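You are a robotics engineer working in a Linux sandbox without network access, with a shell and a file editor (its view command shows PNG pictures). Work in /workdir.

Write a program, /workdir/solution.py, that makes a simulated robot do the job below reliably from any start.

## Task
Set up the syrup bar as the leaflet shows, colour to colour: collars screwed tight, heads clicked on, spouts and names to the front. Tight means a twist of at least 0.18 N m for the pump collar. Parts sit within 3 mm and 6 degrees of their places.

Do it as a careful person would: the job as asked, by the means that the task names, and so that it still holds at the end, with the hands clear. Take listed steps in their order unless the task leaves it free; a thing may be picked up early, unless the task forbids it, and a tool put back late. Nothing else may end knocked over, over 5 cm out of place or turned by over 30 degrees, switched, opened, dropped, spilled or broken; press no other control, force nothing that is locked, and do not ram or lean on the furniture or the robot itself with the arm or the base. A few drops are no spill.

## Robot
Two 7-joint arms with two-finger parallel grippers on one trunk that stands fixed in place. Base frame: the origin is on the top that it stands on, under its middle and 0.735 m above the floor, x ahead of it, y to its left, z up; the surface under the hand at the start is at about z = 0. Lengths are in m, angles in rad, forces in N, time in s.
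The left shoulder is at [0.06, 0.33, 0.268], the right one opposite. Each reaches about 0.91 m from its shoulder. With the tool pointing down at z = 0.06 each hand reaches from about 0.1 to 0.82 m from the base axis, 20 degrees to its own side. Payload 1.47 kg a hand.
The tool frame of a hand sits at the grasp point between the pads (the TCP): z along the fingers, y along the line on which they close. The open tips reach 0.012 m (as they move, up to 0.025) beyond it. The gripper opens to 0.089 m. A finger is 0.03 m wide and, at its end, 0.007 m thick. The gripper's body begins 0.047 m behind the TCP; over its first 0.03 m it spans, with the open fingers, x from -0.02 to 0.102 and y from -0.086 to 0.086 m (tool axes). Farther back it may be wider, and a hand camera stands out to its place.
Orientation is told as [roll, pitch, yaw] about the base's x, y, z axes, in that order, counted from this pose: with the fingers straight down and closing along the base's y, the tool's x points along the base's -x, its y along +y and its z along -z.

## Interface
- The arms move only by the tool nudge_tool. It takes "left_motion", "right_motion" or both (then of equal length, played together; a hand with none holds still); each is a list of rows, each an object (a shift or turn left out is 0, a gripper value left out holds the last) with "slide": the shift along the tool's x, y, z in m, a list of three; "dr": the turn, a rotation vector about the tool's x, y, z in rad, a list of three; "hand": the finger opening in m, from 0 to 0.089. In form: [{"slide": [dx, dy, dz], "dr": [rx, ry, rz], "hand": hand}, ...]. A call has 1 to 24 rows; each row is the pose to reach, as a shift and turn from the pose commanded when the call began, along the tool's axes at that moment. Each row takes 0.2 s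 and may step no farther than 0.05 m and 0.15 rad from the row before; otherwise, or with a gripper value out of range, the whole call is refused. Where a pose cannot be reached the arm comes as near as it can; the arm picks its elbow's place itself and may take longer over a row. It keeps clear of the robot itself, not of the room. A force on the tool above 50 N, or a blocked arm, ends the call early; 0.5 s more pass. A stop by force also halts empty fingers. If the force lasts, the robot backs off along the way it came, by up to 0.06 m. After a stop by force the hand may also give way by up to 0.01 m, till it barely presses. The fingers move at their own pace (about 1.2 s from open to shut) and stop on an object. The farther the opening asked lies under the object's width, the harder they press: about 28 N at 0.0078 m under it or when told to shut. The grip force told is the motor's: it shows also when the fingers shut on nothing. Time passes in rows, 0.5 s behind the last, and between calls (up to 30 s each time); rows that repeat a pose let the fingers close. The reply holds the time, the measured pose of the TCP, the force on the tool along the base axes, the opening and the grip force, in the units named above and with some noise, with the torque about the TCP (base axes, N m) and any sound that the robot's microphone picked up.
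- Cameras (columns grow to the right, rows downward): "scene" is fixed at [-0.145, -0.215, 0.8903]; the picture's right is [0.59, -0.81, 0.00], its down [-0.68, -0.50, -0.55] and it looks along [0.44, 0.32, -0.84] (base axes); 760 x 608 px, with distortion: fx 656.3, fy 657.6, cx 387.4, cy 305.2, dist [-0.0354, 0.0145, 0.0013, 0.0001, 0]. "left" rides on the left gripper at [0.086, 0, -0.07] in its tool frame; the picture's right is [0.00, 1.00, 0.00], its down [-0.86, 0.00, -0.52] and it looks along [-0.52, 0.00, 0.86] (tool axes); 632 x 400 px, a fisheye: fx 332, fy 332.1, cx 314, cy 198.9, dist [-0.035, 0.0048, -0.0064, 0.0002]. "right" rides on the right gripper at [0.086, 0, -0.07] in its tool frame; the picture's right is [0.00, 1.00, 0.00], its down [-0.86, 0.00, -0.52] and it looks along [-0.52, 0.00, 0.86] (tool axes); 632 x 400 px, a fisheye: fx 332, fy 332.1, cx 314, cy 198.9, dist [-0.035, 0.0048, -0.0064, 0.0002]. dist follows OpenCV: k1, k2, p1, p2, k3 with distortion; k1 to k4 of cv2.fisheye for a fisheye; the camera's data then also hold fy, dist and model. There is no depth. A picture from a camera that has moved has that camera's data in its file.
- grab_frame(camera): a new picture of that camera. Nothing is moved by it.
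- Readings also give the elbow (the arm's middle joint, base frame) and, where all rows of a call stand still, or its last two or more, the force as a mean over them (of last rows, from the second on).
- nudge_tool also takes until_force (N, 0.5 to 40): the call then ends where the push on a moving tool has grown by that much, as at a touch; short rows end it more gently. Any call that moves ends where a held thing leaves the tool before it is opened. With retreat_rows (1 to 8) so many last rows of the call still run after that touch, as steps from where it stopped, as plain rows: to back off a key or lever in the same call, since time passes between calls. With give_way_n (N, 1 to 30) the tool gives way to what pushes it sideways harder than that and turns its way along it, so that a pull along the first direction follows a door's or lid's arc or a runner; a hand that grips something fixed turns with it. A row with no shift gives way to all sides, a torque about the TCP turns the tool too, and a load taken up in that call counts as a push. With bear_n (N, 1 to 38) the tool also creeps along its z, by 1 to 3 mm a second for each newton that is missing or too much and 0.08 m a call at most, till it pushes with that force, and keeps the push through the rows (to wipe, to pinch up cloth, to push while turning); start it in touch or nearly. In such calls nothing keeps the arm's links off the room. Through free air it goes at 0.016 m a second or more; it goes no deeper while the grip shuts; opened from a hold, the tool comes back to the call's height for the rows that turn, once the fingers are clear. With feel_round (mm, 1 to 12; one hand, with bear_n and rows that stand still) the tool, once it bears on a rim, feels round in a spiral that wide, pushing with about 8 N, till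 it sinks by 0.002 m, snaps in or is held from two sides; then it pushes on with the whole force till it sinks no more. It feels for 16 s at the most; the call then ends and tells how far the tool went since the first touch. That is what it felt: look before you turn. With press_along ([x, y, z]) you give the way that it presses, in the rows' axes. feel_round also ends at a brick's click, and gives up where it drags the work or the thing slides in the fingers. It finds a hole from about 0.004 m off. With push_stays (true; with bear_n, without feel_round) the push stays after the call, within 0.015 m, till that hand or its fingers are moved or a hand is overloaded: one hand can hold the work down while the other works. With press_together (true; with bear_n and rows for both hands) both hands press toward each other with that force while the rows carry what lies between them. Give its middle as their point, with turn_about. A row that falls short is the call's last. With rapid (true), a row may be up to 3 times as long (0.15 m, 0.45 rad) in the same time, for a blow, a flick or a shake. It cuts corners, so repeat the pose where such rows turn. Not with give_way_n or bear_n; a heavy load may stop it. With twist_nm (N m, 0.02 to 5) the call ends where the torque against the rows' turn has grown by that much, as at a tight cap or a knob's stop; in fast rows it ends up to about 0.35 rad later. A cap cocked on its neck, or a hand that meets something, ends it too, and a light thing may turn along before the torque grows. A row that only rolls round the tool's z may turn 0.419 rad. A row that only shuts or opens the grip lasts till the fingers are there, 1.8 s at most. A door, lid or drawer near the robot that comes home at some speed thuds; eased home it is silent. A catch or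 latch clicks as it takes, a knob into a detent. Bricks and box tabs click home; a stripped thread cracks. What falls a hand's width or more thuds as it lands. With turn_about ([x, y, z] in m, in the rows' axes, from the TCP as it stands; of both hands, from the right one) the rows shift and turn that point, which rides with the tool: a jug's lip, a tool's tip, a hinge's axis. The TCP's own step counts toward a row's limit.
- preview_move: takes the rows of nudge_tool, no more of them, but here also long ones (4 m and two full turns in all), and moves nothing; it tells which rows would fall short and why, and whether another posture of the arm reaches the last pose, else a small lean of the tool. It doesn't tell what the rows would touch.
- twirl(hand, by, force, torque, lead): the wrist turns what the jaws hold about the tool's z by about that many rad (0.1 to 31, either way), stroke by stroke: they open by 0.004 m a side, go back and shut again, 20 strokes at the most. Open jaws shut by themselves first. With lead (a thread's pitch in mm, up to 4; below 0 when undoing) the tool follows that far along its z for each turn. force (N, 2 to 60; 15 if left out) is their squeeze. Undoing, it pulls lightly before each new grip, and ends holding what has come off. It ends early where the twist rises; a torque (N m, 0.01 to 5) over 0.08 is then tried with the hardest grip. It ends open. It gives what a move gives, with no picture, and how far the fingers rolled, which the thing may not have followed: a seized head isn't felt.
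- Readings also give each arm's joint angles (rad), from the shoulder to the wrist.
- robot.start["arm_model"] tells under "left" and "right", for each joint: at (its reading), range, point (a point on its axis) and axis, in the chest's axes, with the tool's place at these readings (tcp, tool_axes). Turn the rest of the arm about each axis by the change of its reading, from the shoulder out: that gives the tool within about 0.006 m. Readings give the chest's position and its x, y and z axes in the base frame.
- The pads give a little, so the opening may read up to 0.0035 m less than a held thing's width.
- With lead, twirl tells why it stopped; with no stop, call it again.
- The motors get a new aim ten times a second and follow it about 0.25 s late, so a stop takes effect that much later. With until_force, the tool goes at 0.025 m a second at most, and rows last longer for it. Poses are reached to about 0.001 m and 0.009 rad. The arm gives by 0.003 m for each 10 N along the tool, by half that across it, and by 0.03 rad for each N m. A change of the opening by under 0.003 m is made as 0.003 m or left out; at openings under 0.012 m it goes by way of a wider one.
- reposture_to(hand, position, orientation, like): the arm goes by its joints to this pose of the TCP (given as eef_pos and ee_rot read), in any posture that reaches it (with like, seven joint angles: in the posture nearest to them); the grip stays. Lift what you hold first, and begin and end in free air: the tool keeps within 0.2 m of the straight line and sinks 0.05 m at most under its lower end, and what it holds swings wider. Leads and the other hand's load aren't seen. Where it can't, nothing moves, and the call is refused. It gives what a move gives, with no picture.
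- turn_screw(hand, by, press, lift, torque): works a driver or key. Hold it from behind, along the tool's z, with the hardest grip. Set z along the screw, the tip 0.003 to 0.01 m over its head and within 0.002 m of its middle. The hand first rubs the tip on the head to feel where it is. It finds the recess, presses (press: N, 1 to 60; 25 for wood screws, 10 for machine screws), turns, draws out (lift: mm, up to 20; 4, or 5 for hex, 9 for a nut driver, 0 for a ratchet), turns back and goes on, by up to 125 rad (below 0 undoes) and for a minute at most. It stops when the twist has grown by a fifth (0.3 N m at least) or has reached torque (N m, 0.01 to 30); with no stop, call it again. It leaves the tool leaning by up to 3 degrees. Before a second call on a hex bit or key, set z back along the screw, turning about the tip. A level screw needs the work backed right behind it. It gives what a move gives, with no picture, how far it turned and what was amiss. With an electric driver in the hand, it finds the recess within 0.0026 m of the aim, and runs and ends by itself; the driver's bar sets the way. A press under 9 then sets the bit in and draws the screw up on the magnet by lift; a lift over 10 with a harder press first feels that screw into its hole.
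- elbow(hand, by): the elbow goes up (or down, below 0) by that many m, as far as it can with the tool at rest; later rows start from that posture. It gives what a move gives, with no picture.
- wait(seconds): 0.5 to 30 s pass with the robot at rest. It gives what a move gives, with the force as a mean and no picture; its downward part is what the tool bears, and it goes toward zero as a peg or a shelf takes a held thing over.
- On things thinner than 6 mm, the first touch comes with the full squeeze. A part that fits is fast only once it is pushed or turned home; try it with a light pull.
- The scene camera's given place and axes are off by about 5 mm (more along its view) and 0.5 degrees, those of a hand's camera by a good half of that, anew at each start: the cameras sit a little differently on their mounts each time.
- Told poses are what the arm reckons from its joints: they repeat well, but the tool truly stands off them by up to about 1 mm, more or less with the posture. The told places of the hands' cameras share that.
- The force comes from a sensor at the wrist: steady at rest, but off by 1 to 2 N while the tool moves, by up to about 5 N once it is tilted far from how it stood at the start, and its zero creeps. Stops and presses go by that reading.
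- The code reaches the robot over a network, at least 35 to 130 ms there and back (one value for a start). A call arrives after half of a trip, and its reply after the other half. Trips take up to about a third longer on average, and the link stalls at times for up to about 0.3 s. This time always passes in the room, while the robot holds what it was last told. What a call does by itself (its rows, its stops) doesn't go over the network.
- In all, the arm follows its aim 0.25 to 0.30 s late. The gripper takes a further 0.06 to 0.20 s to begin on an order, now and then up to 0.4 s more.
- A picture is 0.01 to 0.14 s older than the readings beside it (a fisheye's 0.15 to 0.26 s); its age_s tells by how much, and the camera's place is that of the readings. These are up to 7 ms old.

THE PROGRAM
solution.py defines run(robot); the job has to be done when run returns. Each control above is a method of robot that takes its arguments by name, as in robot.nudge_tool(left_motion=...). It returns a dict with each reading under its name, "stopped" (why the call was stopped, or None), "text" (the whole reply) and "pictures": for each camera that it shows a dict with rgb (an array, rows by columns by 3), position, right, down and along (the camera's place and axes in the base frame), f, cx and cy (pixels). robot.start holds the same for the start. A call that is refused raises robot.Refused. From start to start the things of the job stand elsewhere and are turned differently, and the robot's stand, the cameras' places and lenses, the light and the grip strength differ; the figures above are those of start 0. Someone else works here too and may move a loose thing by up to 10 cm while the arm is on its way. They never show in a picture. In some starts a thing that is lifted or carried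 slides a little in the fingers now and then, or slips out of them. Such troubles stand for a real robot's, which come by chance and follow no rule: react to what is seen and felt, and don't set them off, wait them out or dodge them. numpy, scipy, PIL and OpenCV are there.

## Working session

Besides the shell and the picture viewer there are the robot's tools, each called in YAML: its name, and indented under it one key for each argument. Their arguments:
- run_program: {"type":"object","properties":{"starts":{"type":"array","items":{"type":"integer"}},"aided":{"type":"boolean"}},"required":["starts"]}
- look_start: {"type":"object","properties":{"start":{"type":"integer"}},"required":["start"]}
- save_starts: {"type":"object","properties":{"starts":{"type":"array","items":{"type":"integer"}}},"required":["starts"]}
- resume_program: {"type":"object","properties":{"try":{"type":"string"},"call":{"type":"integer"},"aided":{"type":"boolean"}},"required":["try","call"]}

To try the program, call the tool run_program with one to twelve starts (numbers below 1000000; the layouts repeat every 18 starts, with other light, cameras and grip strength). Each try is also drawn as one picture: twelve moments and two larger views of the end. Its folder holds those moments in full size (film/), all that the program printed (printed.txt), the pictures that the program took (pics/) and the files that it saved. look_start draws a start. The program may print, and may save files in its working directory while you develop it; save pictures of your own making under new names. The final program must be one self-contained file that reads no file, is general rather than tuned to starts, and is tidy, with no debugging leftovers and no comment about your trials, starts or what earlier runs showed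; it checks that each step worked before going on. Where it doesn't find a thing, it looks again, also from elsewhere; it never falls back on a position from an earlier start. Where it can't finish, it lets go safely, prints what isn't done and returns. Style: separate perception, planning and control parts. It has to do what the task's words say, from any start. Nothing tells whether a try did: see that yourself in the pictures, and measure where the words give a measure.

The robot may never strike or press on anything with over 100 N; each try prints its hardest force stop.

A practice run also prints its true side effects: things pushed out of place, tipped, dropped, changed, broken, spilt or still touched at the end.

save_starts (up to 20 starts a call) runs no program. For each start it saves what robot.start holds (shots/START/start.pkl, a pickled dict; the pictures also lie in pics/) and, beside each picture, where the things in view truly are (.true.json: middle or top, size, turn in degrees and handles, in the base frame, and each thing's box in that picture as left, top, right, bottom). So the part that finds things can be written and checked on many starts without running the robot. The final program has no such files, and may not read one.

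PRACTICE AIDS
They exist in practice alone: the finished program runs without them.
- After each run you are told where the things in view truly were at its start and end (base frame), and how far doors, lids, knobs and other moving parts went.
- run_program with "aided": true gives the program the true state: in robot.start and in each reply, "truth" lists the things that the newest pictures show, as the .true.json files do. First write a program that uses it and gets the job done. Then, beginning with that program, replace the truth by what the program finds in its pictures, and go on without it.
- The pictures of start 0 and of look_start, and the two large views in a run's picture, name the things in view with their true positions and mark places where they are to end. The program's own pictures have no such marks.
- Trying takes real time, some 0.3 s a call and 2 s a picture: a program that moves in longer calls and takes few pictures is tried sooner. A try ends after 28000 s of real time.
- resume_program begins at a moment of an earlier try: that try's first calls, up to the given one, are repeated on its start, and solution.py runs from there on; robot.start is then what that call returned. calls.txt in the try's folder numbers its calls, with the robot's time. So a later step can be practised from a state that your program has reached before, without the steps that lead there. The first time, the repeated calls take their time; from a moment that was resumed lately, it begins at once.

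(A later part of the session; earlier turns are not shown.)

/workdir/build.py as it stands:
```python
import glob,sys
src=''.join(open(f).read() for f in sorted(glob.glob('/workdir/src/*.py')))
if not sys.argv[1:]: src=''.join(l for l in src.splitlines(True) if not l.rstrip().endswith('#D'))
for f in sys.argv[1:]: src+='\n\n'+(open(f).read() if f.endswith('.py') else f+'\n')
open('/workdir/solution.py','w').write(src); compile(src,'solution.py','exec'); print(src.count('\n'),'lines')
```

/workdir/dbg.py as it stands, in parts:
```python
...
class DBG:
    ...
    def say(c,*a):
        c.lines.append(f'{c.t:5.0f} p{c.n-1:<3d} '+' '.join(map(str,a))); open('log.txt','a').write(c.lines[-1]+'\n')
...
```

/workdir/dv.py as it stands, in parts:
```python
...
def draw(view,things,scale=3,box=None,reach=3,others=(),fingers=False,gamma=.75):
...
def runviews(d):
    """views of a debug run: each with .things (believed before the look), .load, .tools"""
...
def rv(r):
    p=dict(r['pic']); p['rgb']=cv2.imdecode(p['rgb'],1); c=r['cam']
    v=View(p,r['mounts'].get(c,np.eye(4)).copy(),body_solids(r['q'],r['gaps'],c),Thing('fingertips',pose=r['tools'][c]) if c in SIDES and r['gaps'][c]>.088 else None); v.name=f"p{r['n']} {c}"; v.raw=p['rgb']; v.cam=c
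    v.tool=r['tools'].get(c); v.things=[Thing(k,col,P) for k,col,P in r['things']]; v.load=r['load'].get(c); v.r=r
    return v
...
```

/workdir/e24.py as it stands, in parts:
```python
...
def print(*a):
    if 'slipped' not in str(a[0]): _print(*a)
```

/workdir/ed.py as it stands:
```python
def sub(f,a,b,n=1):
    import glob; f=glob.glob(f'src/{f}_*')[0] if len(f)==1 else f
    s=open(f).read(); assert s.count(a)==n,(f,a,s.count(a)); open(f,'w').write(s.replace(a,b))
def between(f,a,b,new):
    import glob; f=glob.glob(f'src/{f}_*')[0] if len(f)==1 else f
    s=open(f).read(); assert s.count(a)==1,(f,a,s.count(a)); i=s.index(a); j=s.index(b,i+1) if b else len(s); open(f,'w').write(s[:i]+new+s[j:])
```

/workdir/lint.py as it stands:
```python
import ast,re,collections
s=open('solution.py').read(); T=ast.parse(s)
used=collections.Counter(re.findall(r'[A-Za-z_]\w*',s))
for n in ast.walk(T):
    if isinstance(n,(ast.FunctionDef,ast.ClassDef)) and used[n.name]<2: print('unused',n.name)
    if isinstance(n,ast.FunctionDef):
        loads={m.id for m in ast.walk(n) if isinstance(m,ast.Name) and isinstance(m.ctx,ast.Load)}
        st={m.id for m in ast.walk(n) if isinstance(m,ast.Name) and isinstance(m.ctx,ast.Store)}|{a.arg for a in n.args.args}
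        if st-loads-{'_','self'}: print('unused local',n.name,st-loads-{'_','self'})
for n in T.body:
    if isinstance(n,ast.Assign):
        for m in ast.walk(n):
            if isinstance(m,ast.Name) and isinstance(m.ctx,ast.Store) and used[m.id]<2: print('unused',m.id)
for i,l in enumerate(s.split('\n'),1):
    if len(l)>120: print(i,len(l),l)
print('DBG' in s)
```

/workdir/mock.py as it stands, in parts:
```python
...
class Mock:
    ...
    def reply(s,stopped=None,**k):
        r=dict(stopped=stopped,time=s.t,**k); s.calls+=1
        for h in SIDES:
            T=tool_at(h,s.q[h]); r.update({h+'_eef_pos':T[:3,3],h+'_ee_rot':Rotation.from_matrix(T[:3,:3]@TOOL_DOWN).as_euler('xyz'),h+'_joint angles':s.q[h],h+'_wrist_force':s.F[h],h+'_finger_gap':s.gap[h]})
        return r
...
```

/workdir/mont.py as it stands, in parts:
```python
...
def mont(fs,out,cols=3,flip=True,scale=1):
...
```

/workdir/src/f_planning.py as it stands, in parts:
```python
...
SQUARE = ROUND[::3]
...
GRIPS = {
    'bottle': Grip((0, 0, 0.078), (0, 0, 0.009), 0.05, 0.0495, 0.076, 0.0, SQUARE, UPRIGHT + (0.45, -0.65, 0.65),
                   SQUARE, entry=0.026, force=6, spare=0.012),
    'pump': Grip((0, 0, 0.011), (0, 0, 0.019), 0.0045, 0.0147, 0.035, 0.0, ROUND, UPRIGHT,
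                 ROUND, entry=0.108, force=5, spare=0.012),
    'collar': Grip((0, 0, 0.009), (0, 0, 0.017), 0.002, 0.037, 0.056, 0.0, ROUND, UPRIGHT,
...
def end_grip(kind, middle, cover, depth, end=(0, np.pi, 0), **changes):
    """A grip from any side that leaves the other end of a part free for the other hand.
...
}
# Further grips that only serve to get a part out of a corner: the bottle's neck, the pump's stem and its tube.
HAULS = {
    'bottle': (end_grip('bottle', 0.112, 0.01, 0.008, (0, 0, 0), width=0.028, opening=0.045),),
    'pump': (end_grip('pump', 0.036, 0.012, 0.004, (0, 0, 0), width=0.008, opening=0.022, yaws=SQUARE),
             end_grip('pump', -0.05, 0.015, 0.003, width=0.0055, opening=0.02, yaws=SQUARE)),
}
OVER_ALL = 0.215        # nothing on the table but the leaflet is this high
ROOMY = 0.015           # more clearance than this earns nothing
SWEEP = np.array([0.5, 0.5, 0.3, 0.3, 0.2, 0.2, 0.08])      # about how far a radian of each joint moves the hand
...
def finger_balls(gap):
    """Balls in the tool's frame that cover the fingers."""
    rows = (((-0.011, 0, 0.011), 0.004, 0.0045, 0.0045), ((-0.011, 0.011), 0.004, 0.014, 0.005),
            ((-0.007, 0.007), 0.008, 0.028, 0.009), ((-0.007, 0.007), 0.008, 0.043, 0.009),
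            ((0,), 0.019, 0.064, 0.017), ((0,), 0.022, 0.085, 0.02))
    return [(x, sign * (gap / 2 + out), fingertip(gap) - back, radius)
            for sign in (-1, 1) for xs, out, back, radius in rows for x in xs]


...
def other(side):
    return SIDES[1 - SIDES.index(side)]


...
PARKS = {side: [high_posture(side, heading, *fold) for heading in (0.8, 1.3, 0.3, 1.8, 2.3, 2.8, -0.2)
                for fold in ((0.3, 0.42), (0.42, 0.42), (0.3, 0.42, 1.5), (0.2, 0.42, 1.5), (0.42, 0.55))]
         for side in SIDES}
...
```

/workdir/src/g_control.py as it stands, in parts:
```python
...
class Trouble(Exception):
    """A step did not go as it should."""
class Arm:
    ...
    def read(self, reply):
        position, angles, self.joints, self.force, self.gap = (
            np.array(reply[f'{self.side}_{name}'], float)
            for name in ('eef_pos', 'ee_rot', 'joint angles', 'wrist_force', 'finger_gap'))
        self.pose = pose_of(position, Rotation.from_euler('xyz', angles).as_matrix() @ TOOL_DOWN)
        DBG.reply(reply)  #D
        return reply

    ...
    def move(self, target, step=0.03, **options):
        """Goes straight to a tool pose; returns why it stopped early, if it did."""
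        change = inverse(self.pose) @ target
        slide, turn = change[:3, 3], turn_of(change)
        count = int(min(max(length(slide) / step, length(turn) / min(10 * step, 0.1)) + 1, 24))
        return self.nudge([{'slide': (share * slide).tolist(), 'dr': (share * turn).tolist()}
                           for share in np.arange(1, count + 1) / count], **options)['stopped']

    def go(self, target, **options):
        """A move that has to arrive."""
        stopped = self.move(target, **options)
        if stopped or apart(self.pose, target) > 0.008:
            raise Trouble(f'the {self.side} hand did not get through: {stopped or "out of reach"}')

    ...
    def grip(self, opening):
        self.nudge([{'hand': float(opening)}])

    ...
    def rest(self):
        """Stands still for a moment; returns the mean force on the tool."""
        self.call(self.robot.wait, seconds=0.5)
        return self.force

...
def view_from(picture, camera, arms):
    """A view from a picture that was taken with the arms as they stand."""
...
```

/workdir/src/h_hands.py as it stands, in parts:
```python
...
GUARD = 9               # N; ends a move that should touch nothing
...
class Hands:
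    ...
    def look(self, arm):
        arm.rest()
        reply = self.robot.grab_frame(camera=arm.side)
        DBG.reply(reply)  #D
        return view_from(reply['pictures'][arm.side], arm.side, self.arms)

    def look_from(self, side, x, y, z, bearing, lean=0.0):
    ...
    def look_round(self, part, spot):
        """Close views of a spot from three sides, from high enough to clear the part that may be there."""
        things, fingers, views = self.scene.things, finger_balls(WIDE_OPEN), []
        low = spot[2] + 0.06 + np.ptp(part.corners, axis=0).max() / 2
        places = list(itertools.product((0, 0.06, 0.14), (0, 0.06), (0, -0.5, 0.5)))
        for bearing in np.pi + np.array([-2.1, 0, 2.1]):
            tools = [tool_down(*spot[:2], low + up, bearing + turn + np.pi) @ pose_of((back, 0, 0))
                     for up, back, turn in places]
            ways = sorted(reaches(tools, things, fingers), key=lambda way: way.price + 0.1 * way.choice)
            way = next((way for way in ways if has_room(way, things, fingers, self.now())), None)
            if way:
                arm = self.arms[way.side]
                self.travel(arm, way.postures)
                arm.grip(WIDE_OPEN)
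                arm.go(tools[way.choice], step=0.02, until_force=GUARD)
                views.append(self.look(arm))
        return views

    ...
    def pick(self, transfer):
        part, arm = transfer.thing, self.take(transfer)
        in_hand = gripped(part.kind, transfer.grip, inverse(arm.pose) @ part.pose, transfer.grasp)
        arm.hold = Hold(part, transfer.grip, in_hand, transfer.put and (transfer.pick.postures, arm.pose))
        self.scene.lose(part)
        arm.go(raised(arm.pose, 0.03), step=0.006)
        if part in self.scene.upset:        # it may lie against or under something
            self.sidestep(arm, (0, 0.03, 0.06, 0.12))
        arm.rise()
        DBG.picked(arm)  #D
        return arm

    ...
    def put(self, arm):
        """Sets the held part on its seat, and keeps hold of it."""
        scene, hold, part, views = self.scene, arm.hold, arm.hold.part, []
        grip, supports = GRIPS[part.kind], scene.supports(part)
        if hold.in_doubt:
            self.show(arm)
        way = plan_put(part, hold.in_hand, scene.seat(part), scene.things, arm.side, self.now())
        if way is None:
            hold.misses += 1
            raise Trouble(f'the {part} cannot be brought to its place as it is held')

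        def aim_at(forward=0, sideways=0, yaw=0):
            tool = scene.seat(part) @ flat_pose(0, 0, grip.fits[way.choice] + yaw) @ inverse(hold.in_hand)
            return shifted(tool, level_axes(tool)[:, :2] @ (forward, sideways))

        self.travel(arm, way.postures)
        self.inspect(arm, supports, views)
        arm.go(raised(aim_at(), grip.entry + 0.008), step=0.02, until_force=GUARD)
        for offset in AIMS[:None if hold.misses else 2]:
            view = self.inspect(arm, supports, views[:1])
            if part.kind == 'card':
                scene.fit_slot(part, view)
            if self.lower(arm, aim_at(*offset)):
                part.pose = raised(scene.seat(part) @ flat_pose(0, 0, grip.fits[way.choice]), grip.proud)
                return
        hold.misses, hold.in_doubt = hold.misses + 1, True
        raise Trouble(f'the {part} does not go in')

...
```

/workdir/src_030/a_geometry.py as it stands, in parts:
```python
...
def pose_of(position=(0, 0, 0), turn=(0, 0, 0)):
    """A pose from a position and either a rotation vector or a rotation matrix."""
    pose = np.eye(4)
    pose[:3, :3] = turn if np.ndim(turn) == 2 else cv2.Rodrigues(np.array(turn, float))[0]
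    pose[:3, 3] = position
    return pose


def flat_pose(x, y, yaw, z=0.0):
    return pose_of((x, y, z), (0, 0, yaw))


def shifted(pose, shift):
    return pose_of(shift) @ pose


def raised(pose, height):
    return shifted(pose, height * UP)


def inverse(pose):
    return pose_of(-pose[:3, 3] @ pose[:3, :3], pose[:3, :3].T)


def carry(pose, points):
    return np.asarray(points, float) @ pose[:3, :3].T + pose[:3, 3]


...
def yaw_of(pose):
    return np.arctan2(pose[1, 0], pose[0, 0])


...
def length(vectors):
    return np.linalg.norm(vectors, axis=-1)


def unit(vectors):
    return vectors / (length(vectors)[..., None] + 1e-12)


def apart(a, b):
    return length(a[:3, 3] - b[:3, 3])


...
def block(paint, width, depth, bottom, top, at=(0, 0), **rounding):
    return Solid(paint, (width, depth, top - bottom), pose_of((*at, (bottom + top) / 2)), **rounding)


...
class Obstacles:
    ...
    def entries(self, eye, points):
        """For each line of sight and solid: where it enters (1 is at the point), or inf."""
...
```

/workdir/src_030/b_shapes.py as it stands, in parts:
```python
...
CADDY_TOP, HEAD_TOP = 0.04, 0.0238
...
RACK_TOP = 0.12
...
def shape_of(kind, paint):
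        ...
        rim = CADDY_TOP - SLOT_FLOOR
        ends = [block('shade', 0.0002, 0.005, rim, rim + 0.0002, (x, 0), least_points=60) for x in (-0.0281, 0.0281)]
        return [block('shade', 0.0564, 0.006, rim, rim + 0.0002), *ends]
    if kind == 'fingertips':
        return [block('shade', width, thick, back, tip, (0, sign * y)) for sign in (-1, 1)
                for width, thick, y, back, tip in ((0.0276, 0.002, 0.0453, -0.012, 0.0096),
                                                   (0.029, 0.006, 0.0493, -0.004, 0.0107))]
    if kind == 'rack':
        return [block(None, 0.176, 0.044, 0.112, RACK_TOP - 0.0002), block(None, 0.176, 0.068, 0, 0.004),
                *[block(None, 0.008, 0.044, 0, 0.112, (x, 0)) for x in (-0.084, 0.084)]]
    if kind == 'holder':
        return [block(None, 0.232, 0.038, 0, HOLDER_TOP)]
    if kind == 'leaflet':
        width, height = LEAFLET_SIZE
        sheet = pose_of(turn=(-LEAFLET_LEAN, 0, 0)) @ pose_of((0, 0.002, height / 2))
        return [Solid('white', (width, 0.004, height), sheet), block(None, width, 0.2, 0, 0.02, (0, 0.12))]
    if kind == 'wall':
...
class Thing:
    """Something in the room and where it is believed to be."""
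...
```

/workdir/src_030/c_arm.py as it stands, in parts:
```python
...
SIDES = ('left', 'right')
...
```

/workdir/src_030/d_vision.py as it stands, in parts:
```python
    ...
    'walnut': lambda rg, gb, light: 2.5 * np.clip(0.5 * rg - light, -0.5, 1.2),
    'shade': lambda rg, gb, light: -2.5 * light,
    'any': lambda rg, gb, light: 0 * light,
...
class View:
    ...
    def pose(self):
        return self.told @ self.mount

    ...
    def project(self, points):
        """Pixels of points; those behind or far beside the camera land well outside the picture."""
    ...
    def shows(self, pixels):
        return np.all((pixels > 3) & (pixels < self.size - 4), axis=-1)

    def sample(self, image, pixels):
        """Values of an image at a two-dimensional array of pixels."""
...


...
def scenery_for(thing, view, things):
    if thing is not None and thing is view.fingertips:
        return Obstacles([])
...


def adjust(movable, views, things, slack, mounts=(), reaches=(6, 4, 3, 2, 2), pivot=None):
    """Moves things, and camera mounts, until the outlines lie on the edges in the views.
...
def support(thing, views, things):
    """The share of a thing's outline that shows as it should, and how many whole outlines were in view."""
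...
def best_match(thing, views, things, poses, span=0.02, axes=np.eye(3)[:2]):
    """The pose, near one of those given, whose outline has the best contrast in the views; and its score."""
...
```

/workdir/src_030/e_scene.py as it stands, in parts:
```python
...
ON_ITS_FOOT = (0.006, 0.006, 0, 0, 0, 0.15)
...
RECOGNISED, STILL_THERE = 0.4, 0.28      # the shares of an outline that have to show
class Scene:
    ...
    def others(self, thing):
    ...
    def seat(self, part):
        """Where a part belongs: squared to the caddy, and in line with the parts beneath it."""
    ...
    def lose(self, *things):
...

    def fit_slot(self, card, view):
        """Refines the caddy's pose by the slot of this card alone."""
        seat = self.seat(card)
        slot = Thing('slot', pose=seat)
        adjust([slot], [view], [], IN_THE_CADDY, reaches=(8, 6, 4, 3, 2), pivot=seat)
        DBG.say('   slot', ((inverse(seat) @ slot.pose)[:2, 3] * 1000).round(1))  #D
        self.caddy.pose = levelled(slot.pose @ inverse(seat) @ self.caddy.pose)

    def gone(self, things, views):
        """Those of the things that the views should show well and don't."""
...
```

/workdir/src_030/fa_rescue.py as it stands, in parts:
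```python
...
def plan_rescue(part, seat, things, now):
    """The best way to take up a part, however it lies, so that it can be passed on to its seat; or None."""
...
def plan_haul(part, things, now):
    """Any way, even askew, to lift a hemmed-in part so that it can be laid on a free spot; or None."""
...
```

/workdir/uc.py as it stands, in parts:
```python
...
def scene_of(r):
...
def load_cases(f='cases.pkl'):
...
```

View /workdir/v/a.png

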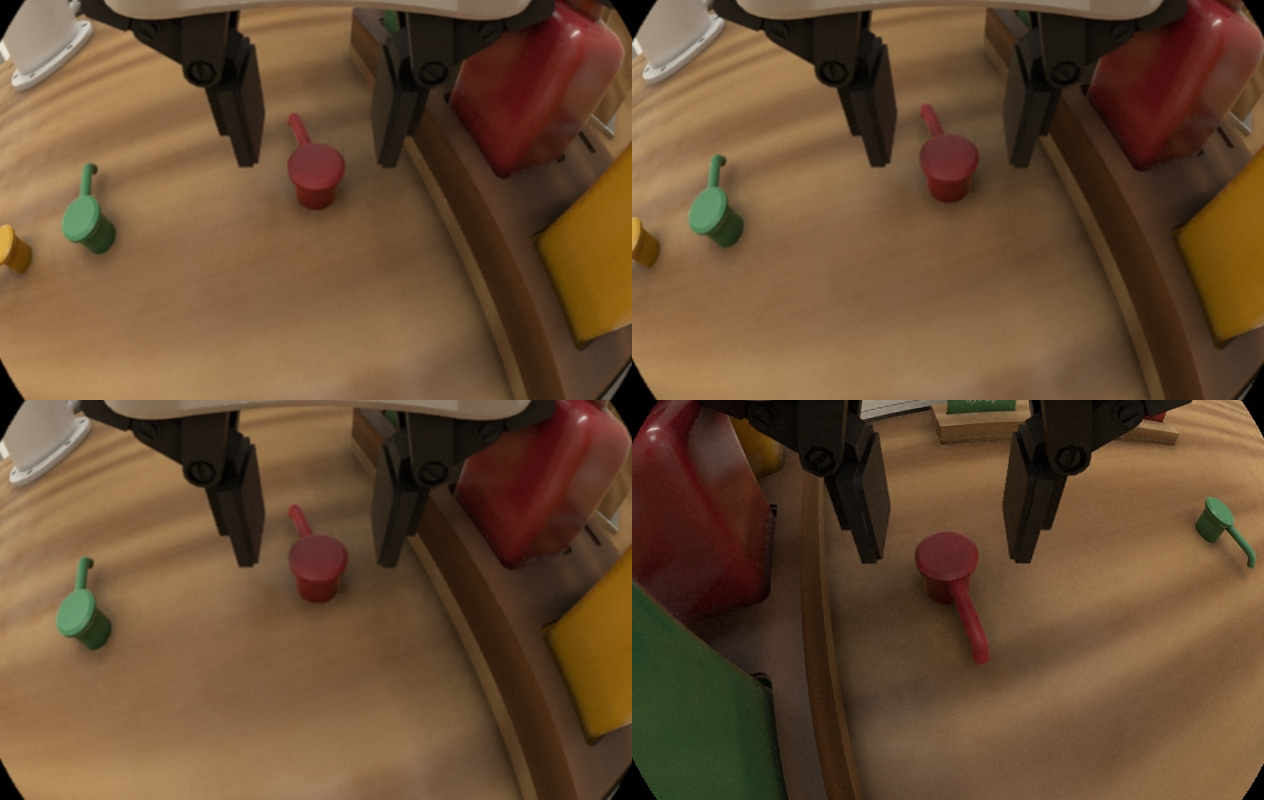

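```bash
cd /workdir; cat > x.py <<'E'
from uc import *
C=[]
for run in ('037_start56','037_start50','037_start49','037_start48'):
  for r in runviews(run):
    c=r['cam']
    if c not in SIDES: continue
    o=other(c); T=r['tools'][o]; P=pose_of(r['pic']['position']); al=np.array(r['pic']['along'])
    d=carry(T,(0,0,-.05))-P[:3,3]
    if unit(d)@al>.85 and length(d)<.3: C.append((abs(unit(d)@T[:3,0]),float(r['gaps'][o]),unit(d)@T[:3,0],r))
ims=[]
for lo,hi in ((0,.02),(.02,.03),(.03,.04),(.04,.06),(.06,.1)):
  for k in sorted([c for c in C if lo<=c[1]<hi],key=lambda c:-c[0])[:1]:
    r=k[3]; v=rv(r); o=other(r['cam']); T=r['tools'][o]; im=cv2.resize(np.clip(255*(v.raw[...,::-1]/255.)**.6,0,255).astype(np.uint8),None,fx=1,fy=1)
    for b in finger_balls(k[1]):
        if b[3]>.008:
            ring=np.array([(0,b[1]+b[3]*np.cos(a),b[2]+b[3]*np.sin(a)) for a in np.linspace(0,6.3,30)])
            cv2.polylines(im,[v.project(carry(T,ring)).astype(np.int32)],True,(0,255,0),1)
    im=im[::-1,::-1].copy(); cv2.putText(im,f'{k[1]:.3f} {k[2]:.2f}',(5,15),0,.5,(0,0,255),1); ims.append(im)
mont(ims,'v/a.png',2,False,1)
E
python3 x.py; grep -E "between" -B2 runs/028_start193/log.txt | sed 's/  */ /g; s/<run_path>.Trouble: //' | cut -c1-150 | head -8
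```

```text
 1741 p188 fit yellow bottle 0.98/0.47 [238.8 43. 14. ] 99.4 0.0 err [-0.2 0. -0. ] true -171.0 0
 1746 p189 fit yellow bottle 0.95/0.41 [238.9 43. 14. ] 99.4 0.0 err [-0.1 -0. -0. ] true -171.0 0
 1746 p189 TROUBLE the yellow bottle is not between the fingers
--
 1780 p191 fit yellow bottle 0.96/0.54 [238.4 43.5 14. ] 99.5 0.0 err [-0.6 0.5 -0. ] true -171.0 0
 1785 p192 fit yellow bottle 0.98/0.40 [238.3 43.5 14. ] 99.4 0.0 err [-0.7 0.5 -0. ] true -171.0 0
 1785 p192 TROUBLE the yellow bottle is not between the fingers
--
```

View /workdir/v/a.png

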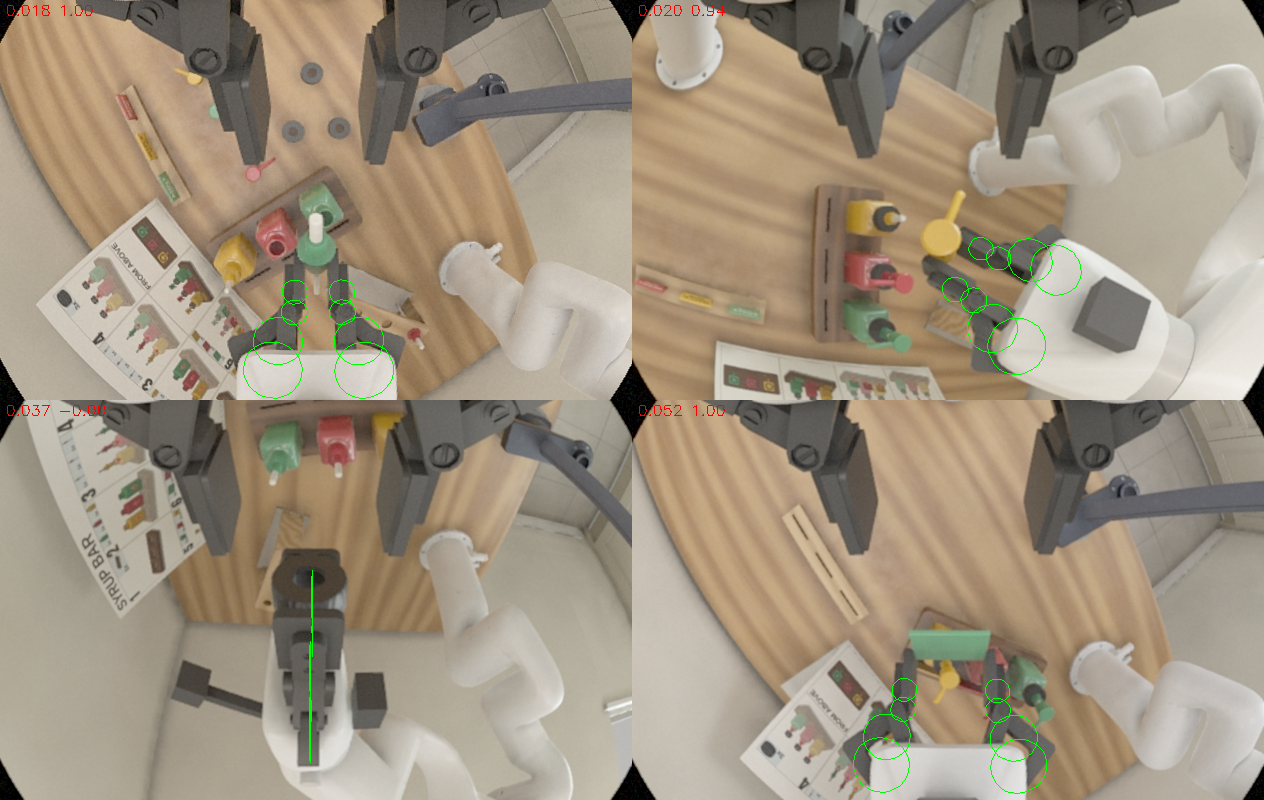

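```bash
cd /workdir; cat ed.py; cat > x.py <<'E'
from ed import *
sub('src/f_planning.py',"""            ((0,), 0.019, 0.064, 0.017), ((0,), 0.022, 0.085, 0.02))""","""            ((0,), 0.019, 0.064, 0.017), ((0,), 0.036, 0.072, 0.011), ((0,), 0.022, 0.085, 0.02))""")
sub('src/f_planning.py',"""# Further grips that only serve to get a part out of a corner: the bottle's neck, the pump's stem and its tube.
""","""# Grips that only serve to get a part out of a corner: a bottle's neck, a pump's stem or tube, the ends of the rest.
""")
sub('src/f_planning.py',"""             end_grip('pump', -0.05, 0.015, 0.003, width=0.0055, opening=0.02, yaws=SQUARE)),
""","""             end_grip('pump', -0.05, 0.015, 0.003, width=0.0055, opening=0.02, yaws=SQUARE)),
    **{kind: tuple(end_grip(kind, high / 2, 0.03, 0.003, (turn, 0, 0), width=high, opening=high + 0.014, yaws=(0, np.pi))
                   for turn in ACROSS) for kind, high in (('collar', 0.018), ('head', HEAD_TOP))},
""")
sub('h',"""                arm.go(tools[way.choice], step=0.02, until_force=GUARD)
                views.append""","""                arm.move(tools[way.choice], step=0.02, until_force=GUARD)
                views.append""")
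sub('h',"""        self.scene.lose(part)
        arm.go(raised(arm.pose, 0.03), step=0.006)
""","""        axis = part.pose[:3, 2]
        self.scene.lose(part)
        if part in self.scene.upset and part.kind == 'pump' and axis[2] > 0.7:      # its tube may stick in a hole
            arm.move(shifted(arm.pose, GRIPS['pump'].entry * axis), step=0.006, until_force=GUARD)
        arm.go(raised(arm.pose, 0.03), step=0.006)
""")
E
python3 x.py; cat > x2.py <<'E'
from uc import *
now={s:PARKS[s][0] for s in SIDES}
for name,S,p in load_cases():
    t=time.time(); a=plan_rescue(p,S.seat(p),S.things,now); b=plan_haul(p,S.things,now)
    print(name,(p.pose[:3,3]*1000).round(),'rescue',a and round(a.price,1),'haul',b and (round(b.price,1),b.grip.width),round(time.time()-t,1))
E
python3 x2.py
```

```text
def sub(f,a,b,n=1):
    import glob; f=glob.glob(f'src/{f}_*')[0] if len(f)==1 else f
    s=open(f).read(); assert s.count(a)==n,(f,a,s.count(a)); open(f,'w').write(s.replace(a,b))
def between(f,a,b,new):
    import glob; f=glob.glob(f'src/{f}_*')[0] if len(f)==1 else f
    s=open(f).read(); assert s.count(a)==1,(f,a,s.count(a)); i=s.index(a); j=s.index(b,i+1) if b else len(s); open(f,'w').write(s[:i]+new+s[j:])
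027_start1:73:yellow:pump [474. 256.  19.] rescue None haul (np.float64(1.1), 0.0055) 4.1
027_start1:184:green:collar [ 122. -256.   18.] rescue 5.9 haul (np.float64(1.3), 0.037) 4.8
027_start3:143:yellow:head [337. 357.  11.] rescue None haul (np.float64(2.0), 0.021) 3.3
027_start6:124:yellow:head [323. -82.  11.] rescue None haul None 3.3
027_start8:187:red:card [353. -76.   2.] rescue None haul None 3.4
027_start9:59:green:pump [407. 233.  16.] rescue None haul (np.float64(0.3), 0.008) 4.3
027_start12:59:green:pump [410. 156.  13.] rescue None haul (np.float64(0.0), 0.008) 3.7
027_start13:109:yellow:collar [79. -6. 18.] rescue None haul None 3.1
027_start15:60:green:pump [292. 323.  36.] rescue None haul (np.float64(2.4), 0.008) 4.1
027_start12:227:red:head [410. -15.  24.] rescue None haul (np.float64(4.0), 0.021) 4.8
026_9 [167. -78.  18.] rescue 15.3 haul (np.float64(1.2), 0.037) 3.3
026_10 [108. 531.  25.] rescue None haul (np.float64(2.0), 0.028) 3.1
026_10 [307. 482.  14.] rescue None haul (np.float64(2.0), 0.008) 3.2
026_11 [480. 379.  25.] rescue None haul (np.float64(4.6), 0.028) 3.1
026_11 [87.  6. 18.] rescue None haul None 3.1
026_12 [-15. 218.  25.] rescue None haul (np.float64(1.4), 0.028) 3.4
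026_12 [394. 277.  13.] rescue None haul None 3.2
026_14 [314. 286.  49.] rescue None haul (np.float64(0.9), 0.008) 4.2
037_start52:197:red:head [ 368. -196.   11.] rescue None haul (np.float64(0.7), 0.0238) 3.7
037_start54:153:yellow:collar [28. 67. 18.] rescue None haul None 3.0
```

```bash
cd /workdir; cat > x.py <<'E'
from uc import *
for run in ('037_start59','037_start56','037_start50','037_start49','037_start48','037_start61'):
    R=runviews(run); S=scene_of(R[14]); out=[]
    for r in R[3:14]:
        r['mounts']=R[14]['mounts']; v=rv(r)
        pts=carry(S.rack.pose,[(x,y,.12) for x in np.linspace(-.08,.08,9) for y in (-.018,.018)])
        e=scenery_for(S.rack,v,S.things).entries(v.pose[:3,3],pts); px=v.project(pts); ok=v.shows(px)&np.all(e>.98,axis=1)
        if ok.sum()>6: out.append(np.median(v.sample(v.tones,px[None,ok])[0],0))
    print(run,np.round(out,2).tolist())
E
python3 x.py | sed 's/\([0-9]\.[0-9][0-9]\)[0-9]*/\1/g'
```

```text
037_start59 [[-0.05, -0.02, 0.11], [-0.07, -0.05, 0.23], [-0.07, -0.09, 0.34], [-0.07, -0.07, 0.25], [-0.07, -0.07, 0.27], [-0.01, 0.00, 0.05], [-0.03, -0.01, -0.01], [-0.03, -0.00, 0.15]]
037_start56 [[-0.05, -0.05, 0.05], [-0.02, -0.01, 0.00], [-0.05, -0.07, 0.25], [-0.07, -0.10, 0.37], [-0.05, -0.05, 0.25], [-0.05, -0.05, 0.28], [-0.03, -0.02, 0.17], [-0.02, -0.02, 0.09], [-0.02, -0.00, -0.01], [-0.03, -0.01, 0.15]]
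037_start50 [[-0.03, -0.01, 0.10], [-0.05, -0.05, 0.20], [-0.05, -0.05, 0.25], [-0.05, -0.03, 0.15], [-0.05, -0.03, 0.15], [-0.03, 0.00, 0.10], [-0.01, 0.01, -0.05]]
037_start49 [[-0.02, -0.01, 0.05], [-0.03, -0.03, 0.15], [-0.05, -0.05, 0.27], [-0.03, -0.02, 0.21], [-0.03, -0.03, 0.23], [-0.01, -0.00, 0.05]]
037_start48 [[-0.05, -0.02, 0.15], [-0.07, -0.05, 0.20], [-0.07, -0.07, 0.30], [-0.07, -0.07, 0.20], [-0.07, -0.07, 0.27], [-0.03, -0.00, 0.12], [-0.02, -0.00, -0.02]]
037_start61 [[-0.03, -0.02, 0.14], [-0.05, -0.05, 0.23], [-0.07, -0.07, 0.31], [-0.05, -0.05, 0.23], [-0.05, -0.03, 0.23], [-0.02, 0.01, 0.14], [-0.02, -0.00, 0.00]]
```

```bash
cd /workdir; cp -r src src_038pre; cat > x.py <<'E'
from ed import *
sub('b',"[block(None, 0.176, 0.044, 0.112, RACK_TOP - 0.0002), block(None, 0.176, 0.068, 0, 0.004),","[block('pine', 0.176, 0.044, 0.112, RACK_TOP - 0.0002), block('white', 0.176, 0.068, 0, 0.004),")
sub('d',"""    'shade': lambda""","""    'pine': lambda rg, gb, light: 2.5 * (light - rg - gb),
    'shade': lambda""")
E
python3 x.py; cat > x2.py <<'E'
from uc import *
rng=np.random.default_rng(0); ims=[]
def refit(S,V):
    rack=S.rack
    poses=[rack.pose@flat_pose(0,0,a) for a in np.linspace(-.5,.5,11)]
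    s,m=best_match(rack,V,S.things,poses,.048); rack.pose=m
    adjust([rack],V,S.things,ON_ITS_FOOT,reaches=(6,4,3,2))
    return s
for run,ns in [('037_start59',(81,82)),('037_start59',(80,))]+[(f'037_start{k}',(6,7)) for k in (48,49,50,51,52,53,54,55,56,58,59,61)]:
    R=runviews(run); S=scene_of(R[max(14,ns[0])]); V=[]
    for n in ns: R[n]['mounts']=R[14]['mounts']; V.append(rv(R[n]))
    P=S.rack.pose; s0=support(S.rack,V,S.things)
    if ns[0]<14: S.rack.pose=P@flat_pose(*rng.uniform(-.03,.03,2),rng.uniform(-.4,.4))
    t=time.time(); s=refit(S,V); d=inverse(P)@S.rack.pose
    print(run,np.round(s0,2),round(s,2),np.round(support(S.rack,V,S.things),2),(d[:2,3]*1000).round(1),round(np.degrees(yaw_of(d)),1),round(time.time()-t,1))
    if len(ims)<4: ims.append(draw(V[0],[S.rack],2,400,others=S.others(S.rack)))
mont(ims,'v/a.png',4,False,1)
E
python3 x2.py
```

```text
037_start59 [0.06 2.  ] 0.41 [0.61 2.  ] [  5.6 -33.7] -20.4 0.1
037_start59 [0.07 1.  ] 0.33 [0.51 0.98] [  4.1 -34.5] -19.8 0.0
037_start48 [0.53 1.98] 0.41 [0.53 1.97] [ 0.6 -0.1] -0.3 0.1
037_start49 [0.61 1.94] 0.45 [0.59 1.94] [-0.6  0.7] -0.3 0.1
037_start50 [0.5  1.95] 0.45 [0.48 1.95] [0.1 1.1] 0.2 0.1
037_start51 [0.65 1.98] 0.46 [0.65 1.97] [0.2 0.2] -0.2 0.1
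037_start52 [0.56 1.69] 0.41 [0.56 1.68] [-0.3  0.6] -0.2 0.1
037_start53 [0.61 1.93] 0.44 [0.6  1.93] [-4.6  0.3] 0.2 0.1
037_start54 [0.47 1.42] 0.45 [0.49 1.36] [-11.4   0.8] 0.0 0.1
037_start55 [0.38 1.93] 0.34 [0.53 1.93] [1.2 1.7] -1.3 0.1
037_start56 [0.45 1.61] 0.65 [0.54 1.59] [ 0.5 -1.9] -1.6 0.1
037_start58 [0.52 1.94] 0.39 [0.54 1.94] [0.2 0.6] -0.6 0.1
037_start59 [0.5  1.89] 0.41 [0.52 1.9 ] [0.4 0.1] -0.5 0.1
037_start61 [0.54 1.93] 0.44 [0.55 1.92] [0.6 0.2] -0.4 0.1
```

View /workdir/v/a.png

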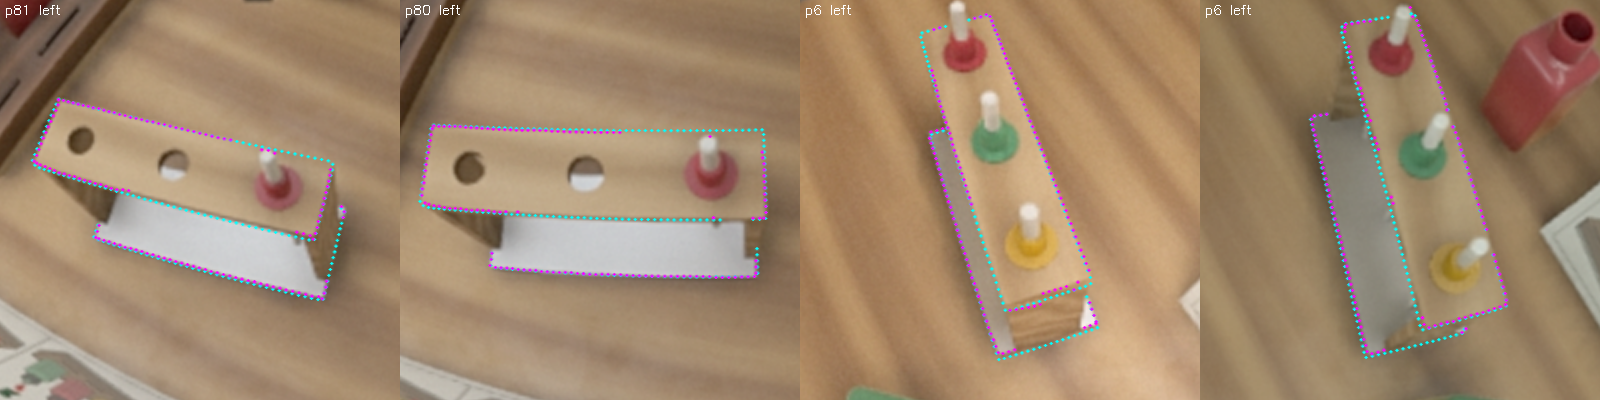

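```bash
cd /workdir; cat > x.py <<'E'
from ed import *
sub('e','''    def fit_slot(self, card, view):''','''    def follow_rack(self, view):
        """Finds the rack anew if the view shows that it has been pushed."""
        rack = Thing('rack', None, self.rack.pose)
        things = self.others(self.rack)
        if rack.pose is None or support(rack, [view], things)[0] > STILL_THERE:
            return
        poses = [rack.pose @ flat_pose(0, 0, angle) for angle in np.linspace(-0.5, 0.5, 11)]
        rack.pose = best_match(rack, [view], things, poses, 0.048)[1]
        if rack.pose is not None:
            adjust([rack], [view], things, ON_ITS_FOOT)
            share, seen = support(rack, [view], things)
            if share > RECOGNISED and seen > 0.8:
                DBG.say('rack followed', (inverse(self.rack.pose) @ rack.pose)[:2, 3].round(3), share)  #D
                self.homes.setdefault(self.rack, self.rack.pose)
                self.rack.pose = rack.pose

    def fit_slot(self, card, view):''')
sub('h',"""        return view_from(reply['pictures'][arm.side], arm.side, self.arms)
""","""        view = view_from(reply['pictures'][arm.side], arm.side, self.arms)
        self.scene.follow_rack(view)
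        return view
""")
sub('h',"""        arm.go(raised(aim_at(), grip.entry + 0.008), step=0.02, until_force=GUARD)
""","""        if arm.move(raised(aim_at(), grip.entry + 0.008), step=0.02, until_force=GUARD):
            hold.misses += 3
            raise Trouble(f'something is in the way of the {part}')
""")
E
python3 x.py; cat > x2.py <<'E'
from uc import *
for run in [f'037_start{k}' for k in (48,49,50,51,52,53,54,55,56,58,59,61)]:
    out=[]; T=0; n=0
    for r in runviews(run)[14:]:
        S=scene_of(r); P=S.rack.pose; v=rv(r); t=time.time(); S.follow_rack(v); T+=time.time()-t; n+=1
        if S.rack.pose is not P: d=inverse(P)@S.rack.pose; out.append((r['n'],*(d[:2,3]*1000).round().astype(int).tolist(),round(np.degrees(yaw_of(d)))))
    print(run,round(T/n,3),len(out),out[:6])
E
python3 x2.py
```

```text
037_start48 0.007 5 [(117, -15, -4, 0), (122, -8, -5, 1), (171, -14, -4, 0), (232, -13, 7, 1), (233, -12, 7, 1)]
037_start49 0.008 4 [(75, -7, -3, 0), (107, -7, -4, 0), (181, -7, -4, 0), (182, -6, -4, 0)]
037_start50 0.007 4 [(62, -17, -1, 0), (65, -1, -3, 0), (86, 1, -3, 0), (215, -13, 7, 0)]
037_start51 0.007 0 []
037_start52 0.008 2 [(96, -4, -5, 0), (153, -14, -7, 1)]
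037_start53 0.007 2 [(137, -8, 6, 0), (155, -7, 7, 0)]
037_start54 0.006 0 []
037_start55 0.008 0 []
037_start56 0.008 3 [(79, 0, -5, 0), (115, -14, -4, 1), (240, -3, 9, 4)]
037_start58 0.011 7 [(34, 0, 5, 1), (35, -2, 4, 0), (46, 36, 6, 0), (65, 6, 3, 1), (97, -3, 4, 1), (132, -3, 4, 0)]
037_start59 0.018 40 [(73, -2, -31, -20), (74, -2, -31, -20), (75, -8, -27, -21), (76, -2, -31, -20), (77, 0, -31, -20), (80, 4, -34, -20)]
037_start61 0.007 0 []
```

```bash
cd /workdir; cat > x2.py <<'E'
from uc import *
for run in [f'037_start{k}' for k in (48,49,50,52,53,56,58,59)]:
    out=[]
    for r in runviews(run)[14:]:
        S=scene_of(r); P=S.rack.pose; v=rv(r); a=support(S.rack,[v],S.things); S.follow_rack(v)
        if S.rack.pose is not P: d=inverse(P)@S.rack.pose; b=support(S.rack,[v],S.things); out.append(f"{r['n']}:{a[0]:.2f}>{b[0]:.2f}/{apart(v.pose,P):.2f}")
    print(run,len(out),*out[:24])
E
python3 x2.py
```

```text
037_start48 5 117:0.27>0.58/0.46 122:0.24>0.46/0.55 171:0.25>0.57/0.51 232:0.15>0.42/0.34 233:0.14>0.45/0.35
037_start49 4 75:0.23>0.48/0.42 107:0.28>0.52/0.43 181:0.28>0.63/0.45 182:0.20>0.71/0.46
037_start50 4 62:0.22>0.46/0.49 65:0.22>0.53/0.25 86:0.26>0.50/0.23 215:0.17>0.45/0.69
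037_start52 2 96:0.11>0.55/0.31 153:0.20>0.47/0.60
037_start53 2 137:0.25>0.49/0.46 155:0.22>0.49/0.56
037_start56 3 79:0.24>0.53/0.28 115:0.24>0.50/0.41 240:0.27>0.42/0.71
037_start58 7 34:0.27>0.57/0.47 35:0.20>0.59/0.47 46:0.13>0.43/0.27 65:0.28>0.47/0.44 97:0.23>0.75/0.47 132:0.24>0.76/0.47 206:0.11>0.68/0.45
037_start59 40 73:0.07>0.58/0.54 74:0.07>0.67/0.56 75:0.08>0.75/0.70 76:0.07>0.67/0.56 77:0.05>0.54/0.55 80:0.07>0.51/0.44 81:0.05>0.60/0.48 82:0.06>0.60/0.45 86:0.07>0.72/0.53 87:0.06>0.72/0.48 88:0.04>0.56/0.42 92:0.05>0.66/0.46 93:0.04>0.61/0.43 94:0.11>0.59/0.42 104:0.09>0.74/0.49 105:0.08>0.68/0.47 121:0.08>0.78/0.45 122:0.06>0.64/0.46 123:0.06>0.67/0.50 124:0.07>0.71/0.50 125:0.07>0.61/0.45 126:0.10>0.70/0.48 127:0.05>0.60/0.48 140:0.09>0.78/0.45
```

```bash
cd /workdir; cat > x.py <<'E'
from ed import *
between('e','    def follow_rack(self, view):','    def fit_slot','''    def follow_rack(self, view):
        """Finds the rack anew if the view shows that it has been pushed."""
        if self.rack.pose is None or not self.gone([self.rack], [view]):
            return
        things = self.others(self.rack)
        poses = [self.rack.pose @ flat_pose(0, 0, angle) for angle in np.linspace(-0.5, 0.5, 11)]
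        match = Thing('rack', pose=best_match(self.rack, [view], things, poses, 0.048)[1])
        if match.pose is not None:
            adjust([match], [view], things, ON_ITS_FOOT)
            share, seen = support(match, [view], things)
            if share > 0.5 and seen > 0.8:
                DBG.say('rack followed', (inverse(self.rack.pose) @ match.pose)[:2, 3].round(3), share)  #D
                self.homes.setdefault(self.rack, self.rack.pose)
                self.rack.pose = match.pose

''')
E
python3 x.py; cat > x2.py <<'E'
from uc import *
for run in [f'037_start{k}' for k in (48,49,50,51,52,53,54,55,56,58,59,61)]+[f'028_start{k}' for k in (182,185,187,190,191)]:
    out=[]; T=0; n=1
    for r in runviews(run)[14:]:
        S=scene_of(r); P=S.rack.pose; v=rv(r); t=time.time(); S.follow_rack(v); T+=time.time()-t; n+=1
        if S.rack.pose is not P: d=inverse(P)@S.rack.pose; out.append((r['n'],*(d[:2,3]*1000).round().astype(int).tolist(),round(np.degrees(yaw_of(d)))))
    print(run,round(T/n,3),len(out),out[:6])
E
python3 x2.py; cat mall.sh; bash mall.sh 2>&1 | tail -22
```

```text
037_start48 0.008 0 []
037_start49 0.007 0 []
037_start50 0.007 0 []
037_start51 0.008 0 []
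037_start52 0.008 0 []
037_start53 0.007 0 []
037_start54 0.008 0 []
037_start55 0.009 0 []
037_start56 0.009 0 []
037_start58 0.008 0 []
037_start59 0.019 39 [(73, -2, -31, -20), (74, -2, -31, -20), (75, -8, -27, -21), (76, -2, -31, -20), (77, 0, -31, -20), (80, 4, -34, -20)]
037_start61 0.009 0 []
028_start182 0.008 0 []
028_start185 0.008 0 []
028_start187 0.008 0 []
028_start190 0.008 0 []
028_start191 0.009 0 []
cd /workdir; export OMP_NUM_THREADS=1 OPENBLAS_NUM_THREADS=1; (python3 mock.py 0 1 2 3 4 5 6 7 8 > /tmp/a.txt 2>&1 &  python3 mock.py 9 10 11 12 13 14 15 16 17 > /tmp/b.txt 2>&1; wait); cat /tmp/a.txt /tmp/b.txt | grep -v "is set up" | uniq -c
      1 5 drag rack 0.04 0.0
      1 5 done 15 time 977 calls 444 looks 105 cpu 78 [] caL2.4
      1 6 done 15 time 788 calls 356 looks 94 cpu 15 [] 
      1 7 drag caddy 0.044 0.23
      2 7 drag rack 0.08 0.0
      1 7 done 15 time 955 calls 436 looks 108 cpu 54 [] caR3.0
      1 8 done 15 time 862 calls 390 looks 97 cpu 16 [] boL2.0
      1 9 done 15 time 891 calls 393 looks 94 cpu 16 [] 
      1 10 drag rack 0.12 -0.0
      1 10 drag rack 0.12 0.0
      1 10 done 15 time 874 calls 390 looks 100 cpu 21 [] 
      1 11 drag caddy 0.0 0.45
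      2 11 drag rack 0.08 0.0
      1 11 done 15 time 929 calls 424 looks 108 cpu 39 [] 
      1 12 done 15 time 858 calls 388 looks 97 cpu 17 [] boR1.8
      1 13 done 15 time 882 calls 401 looks 100 cpu 17 [] coL1.9
      1 14 drag caddy 0.044 -0.0
      1 14 done 15 time 863 calls 387 looks 99 cpu 26 [] 
      1 15 done 15 time 835 calls 384 looks 100 cpu 15 [] 
      1 16 done 15 time 813 calls 369 looks 94 cpu 15 [] 
      1 17 drag caddy 0.0 0.23
      1 17 done 15 time 868 calls 391 looks 102 cpu 28 [] 
```

```bash
cd /workdir; grep -E " done " /tmp/a.txt | head -5; python3 build.py; python3 lint.py; awk 'length>120' solution.py; grep -c DBG solution.py
```

```text
0 done 15 time 902 calls 401 looks 99 cpu 26 [] caL2.0
1 done 15 time 884 calls 401 looks 100 cpu 16 [] caR2.2
2 done 15 time 923 calls 409 looks 100 cpu 27 [] 
3 done 15 time 805 calls 363 looks 94 cpu 15 [] boL1.9
4 done 15 time 865 calls 392 looks 99 cpu 35 [] 
2338 lines
unused __str__
1132 121     **{kind: tuple(end_grip(kind, high / 2, 0.03, 0.003, (turn, 0, 0), width=high, opening=high + 0.014, yaws=(0, np.pi))
False
    **{kind: tuple(end_grip(kind, high / 2, 0.03, 0.003, (turn, 0, 0), width=high, opening=high + 0.014, yaws=(0, np.pi))
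0
```

```bash
cd /workdir; cat > x.py <<'E'
from ed import *
sub('src/f_planning.py',"""    **{kind: tuple(end_grip(kind, high / 2, 0.03, 0.003, (turn, 0, 0), width=high, opening=high + 0.014, yaws=(0, np.pi))
                   for turn in ACROSS) for kind, high in (('collar', 0.018), ('head', HEAD_TOP))},
""","""    'collar': tuple(end_grip('collar', 0.009, 0.03, 0.003, (turn, 0, 0), width=0.018, opening=0.032, yaws=(0, np.pi))
                    for turn in ACROSS),
    'head': tuple(end_grip('head', 0.012, 0.03, 0.003, (turn, 0, 0), width=HEAD_TOP, opening=0.038, yaws=(0, np.pi))
                  for turn in ACROSS),
""")
E
python3 x.py; python3 build.py; python3 lint.py; cp solution.py solution_038.txt; rm -rf src_038; cp -r src src_038
```

```text
2340 lines
unused __str__
False
```

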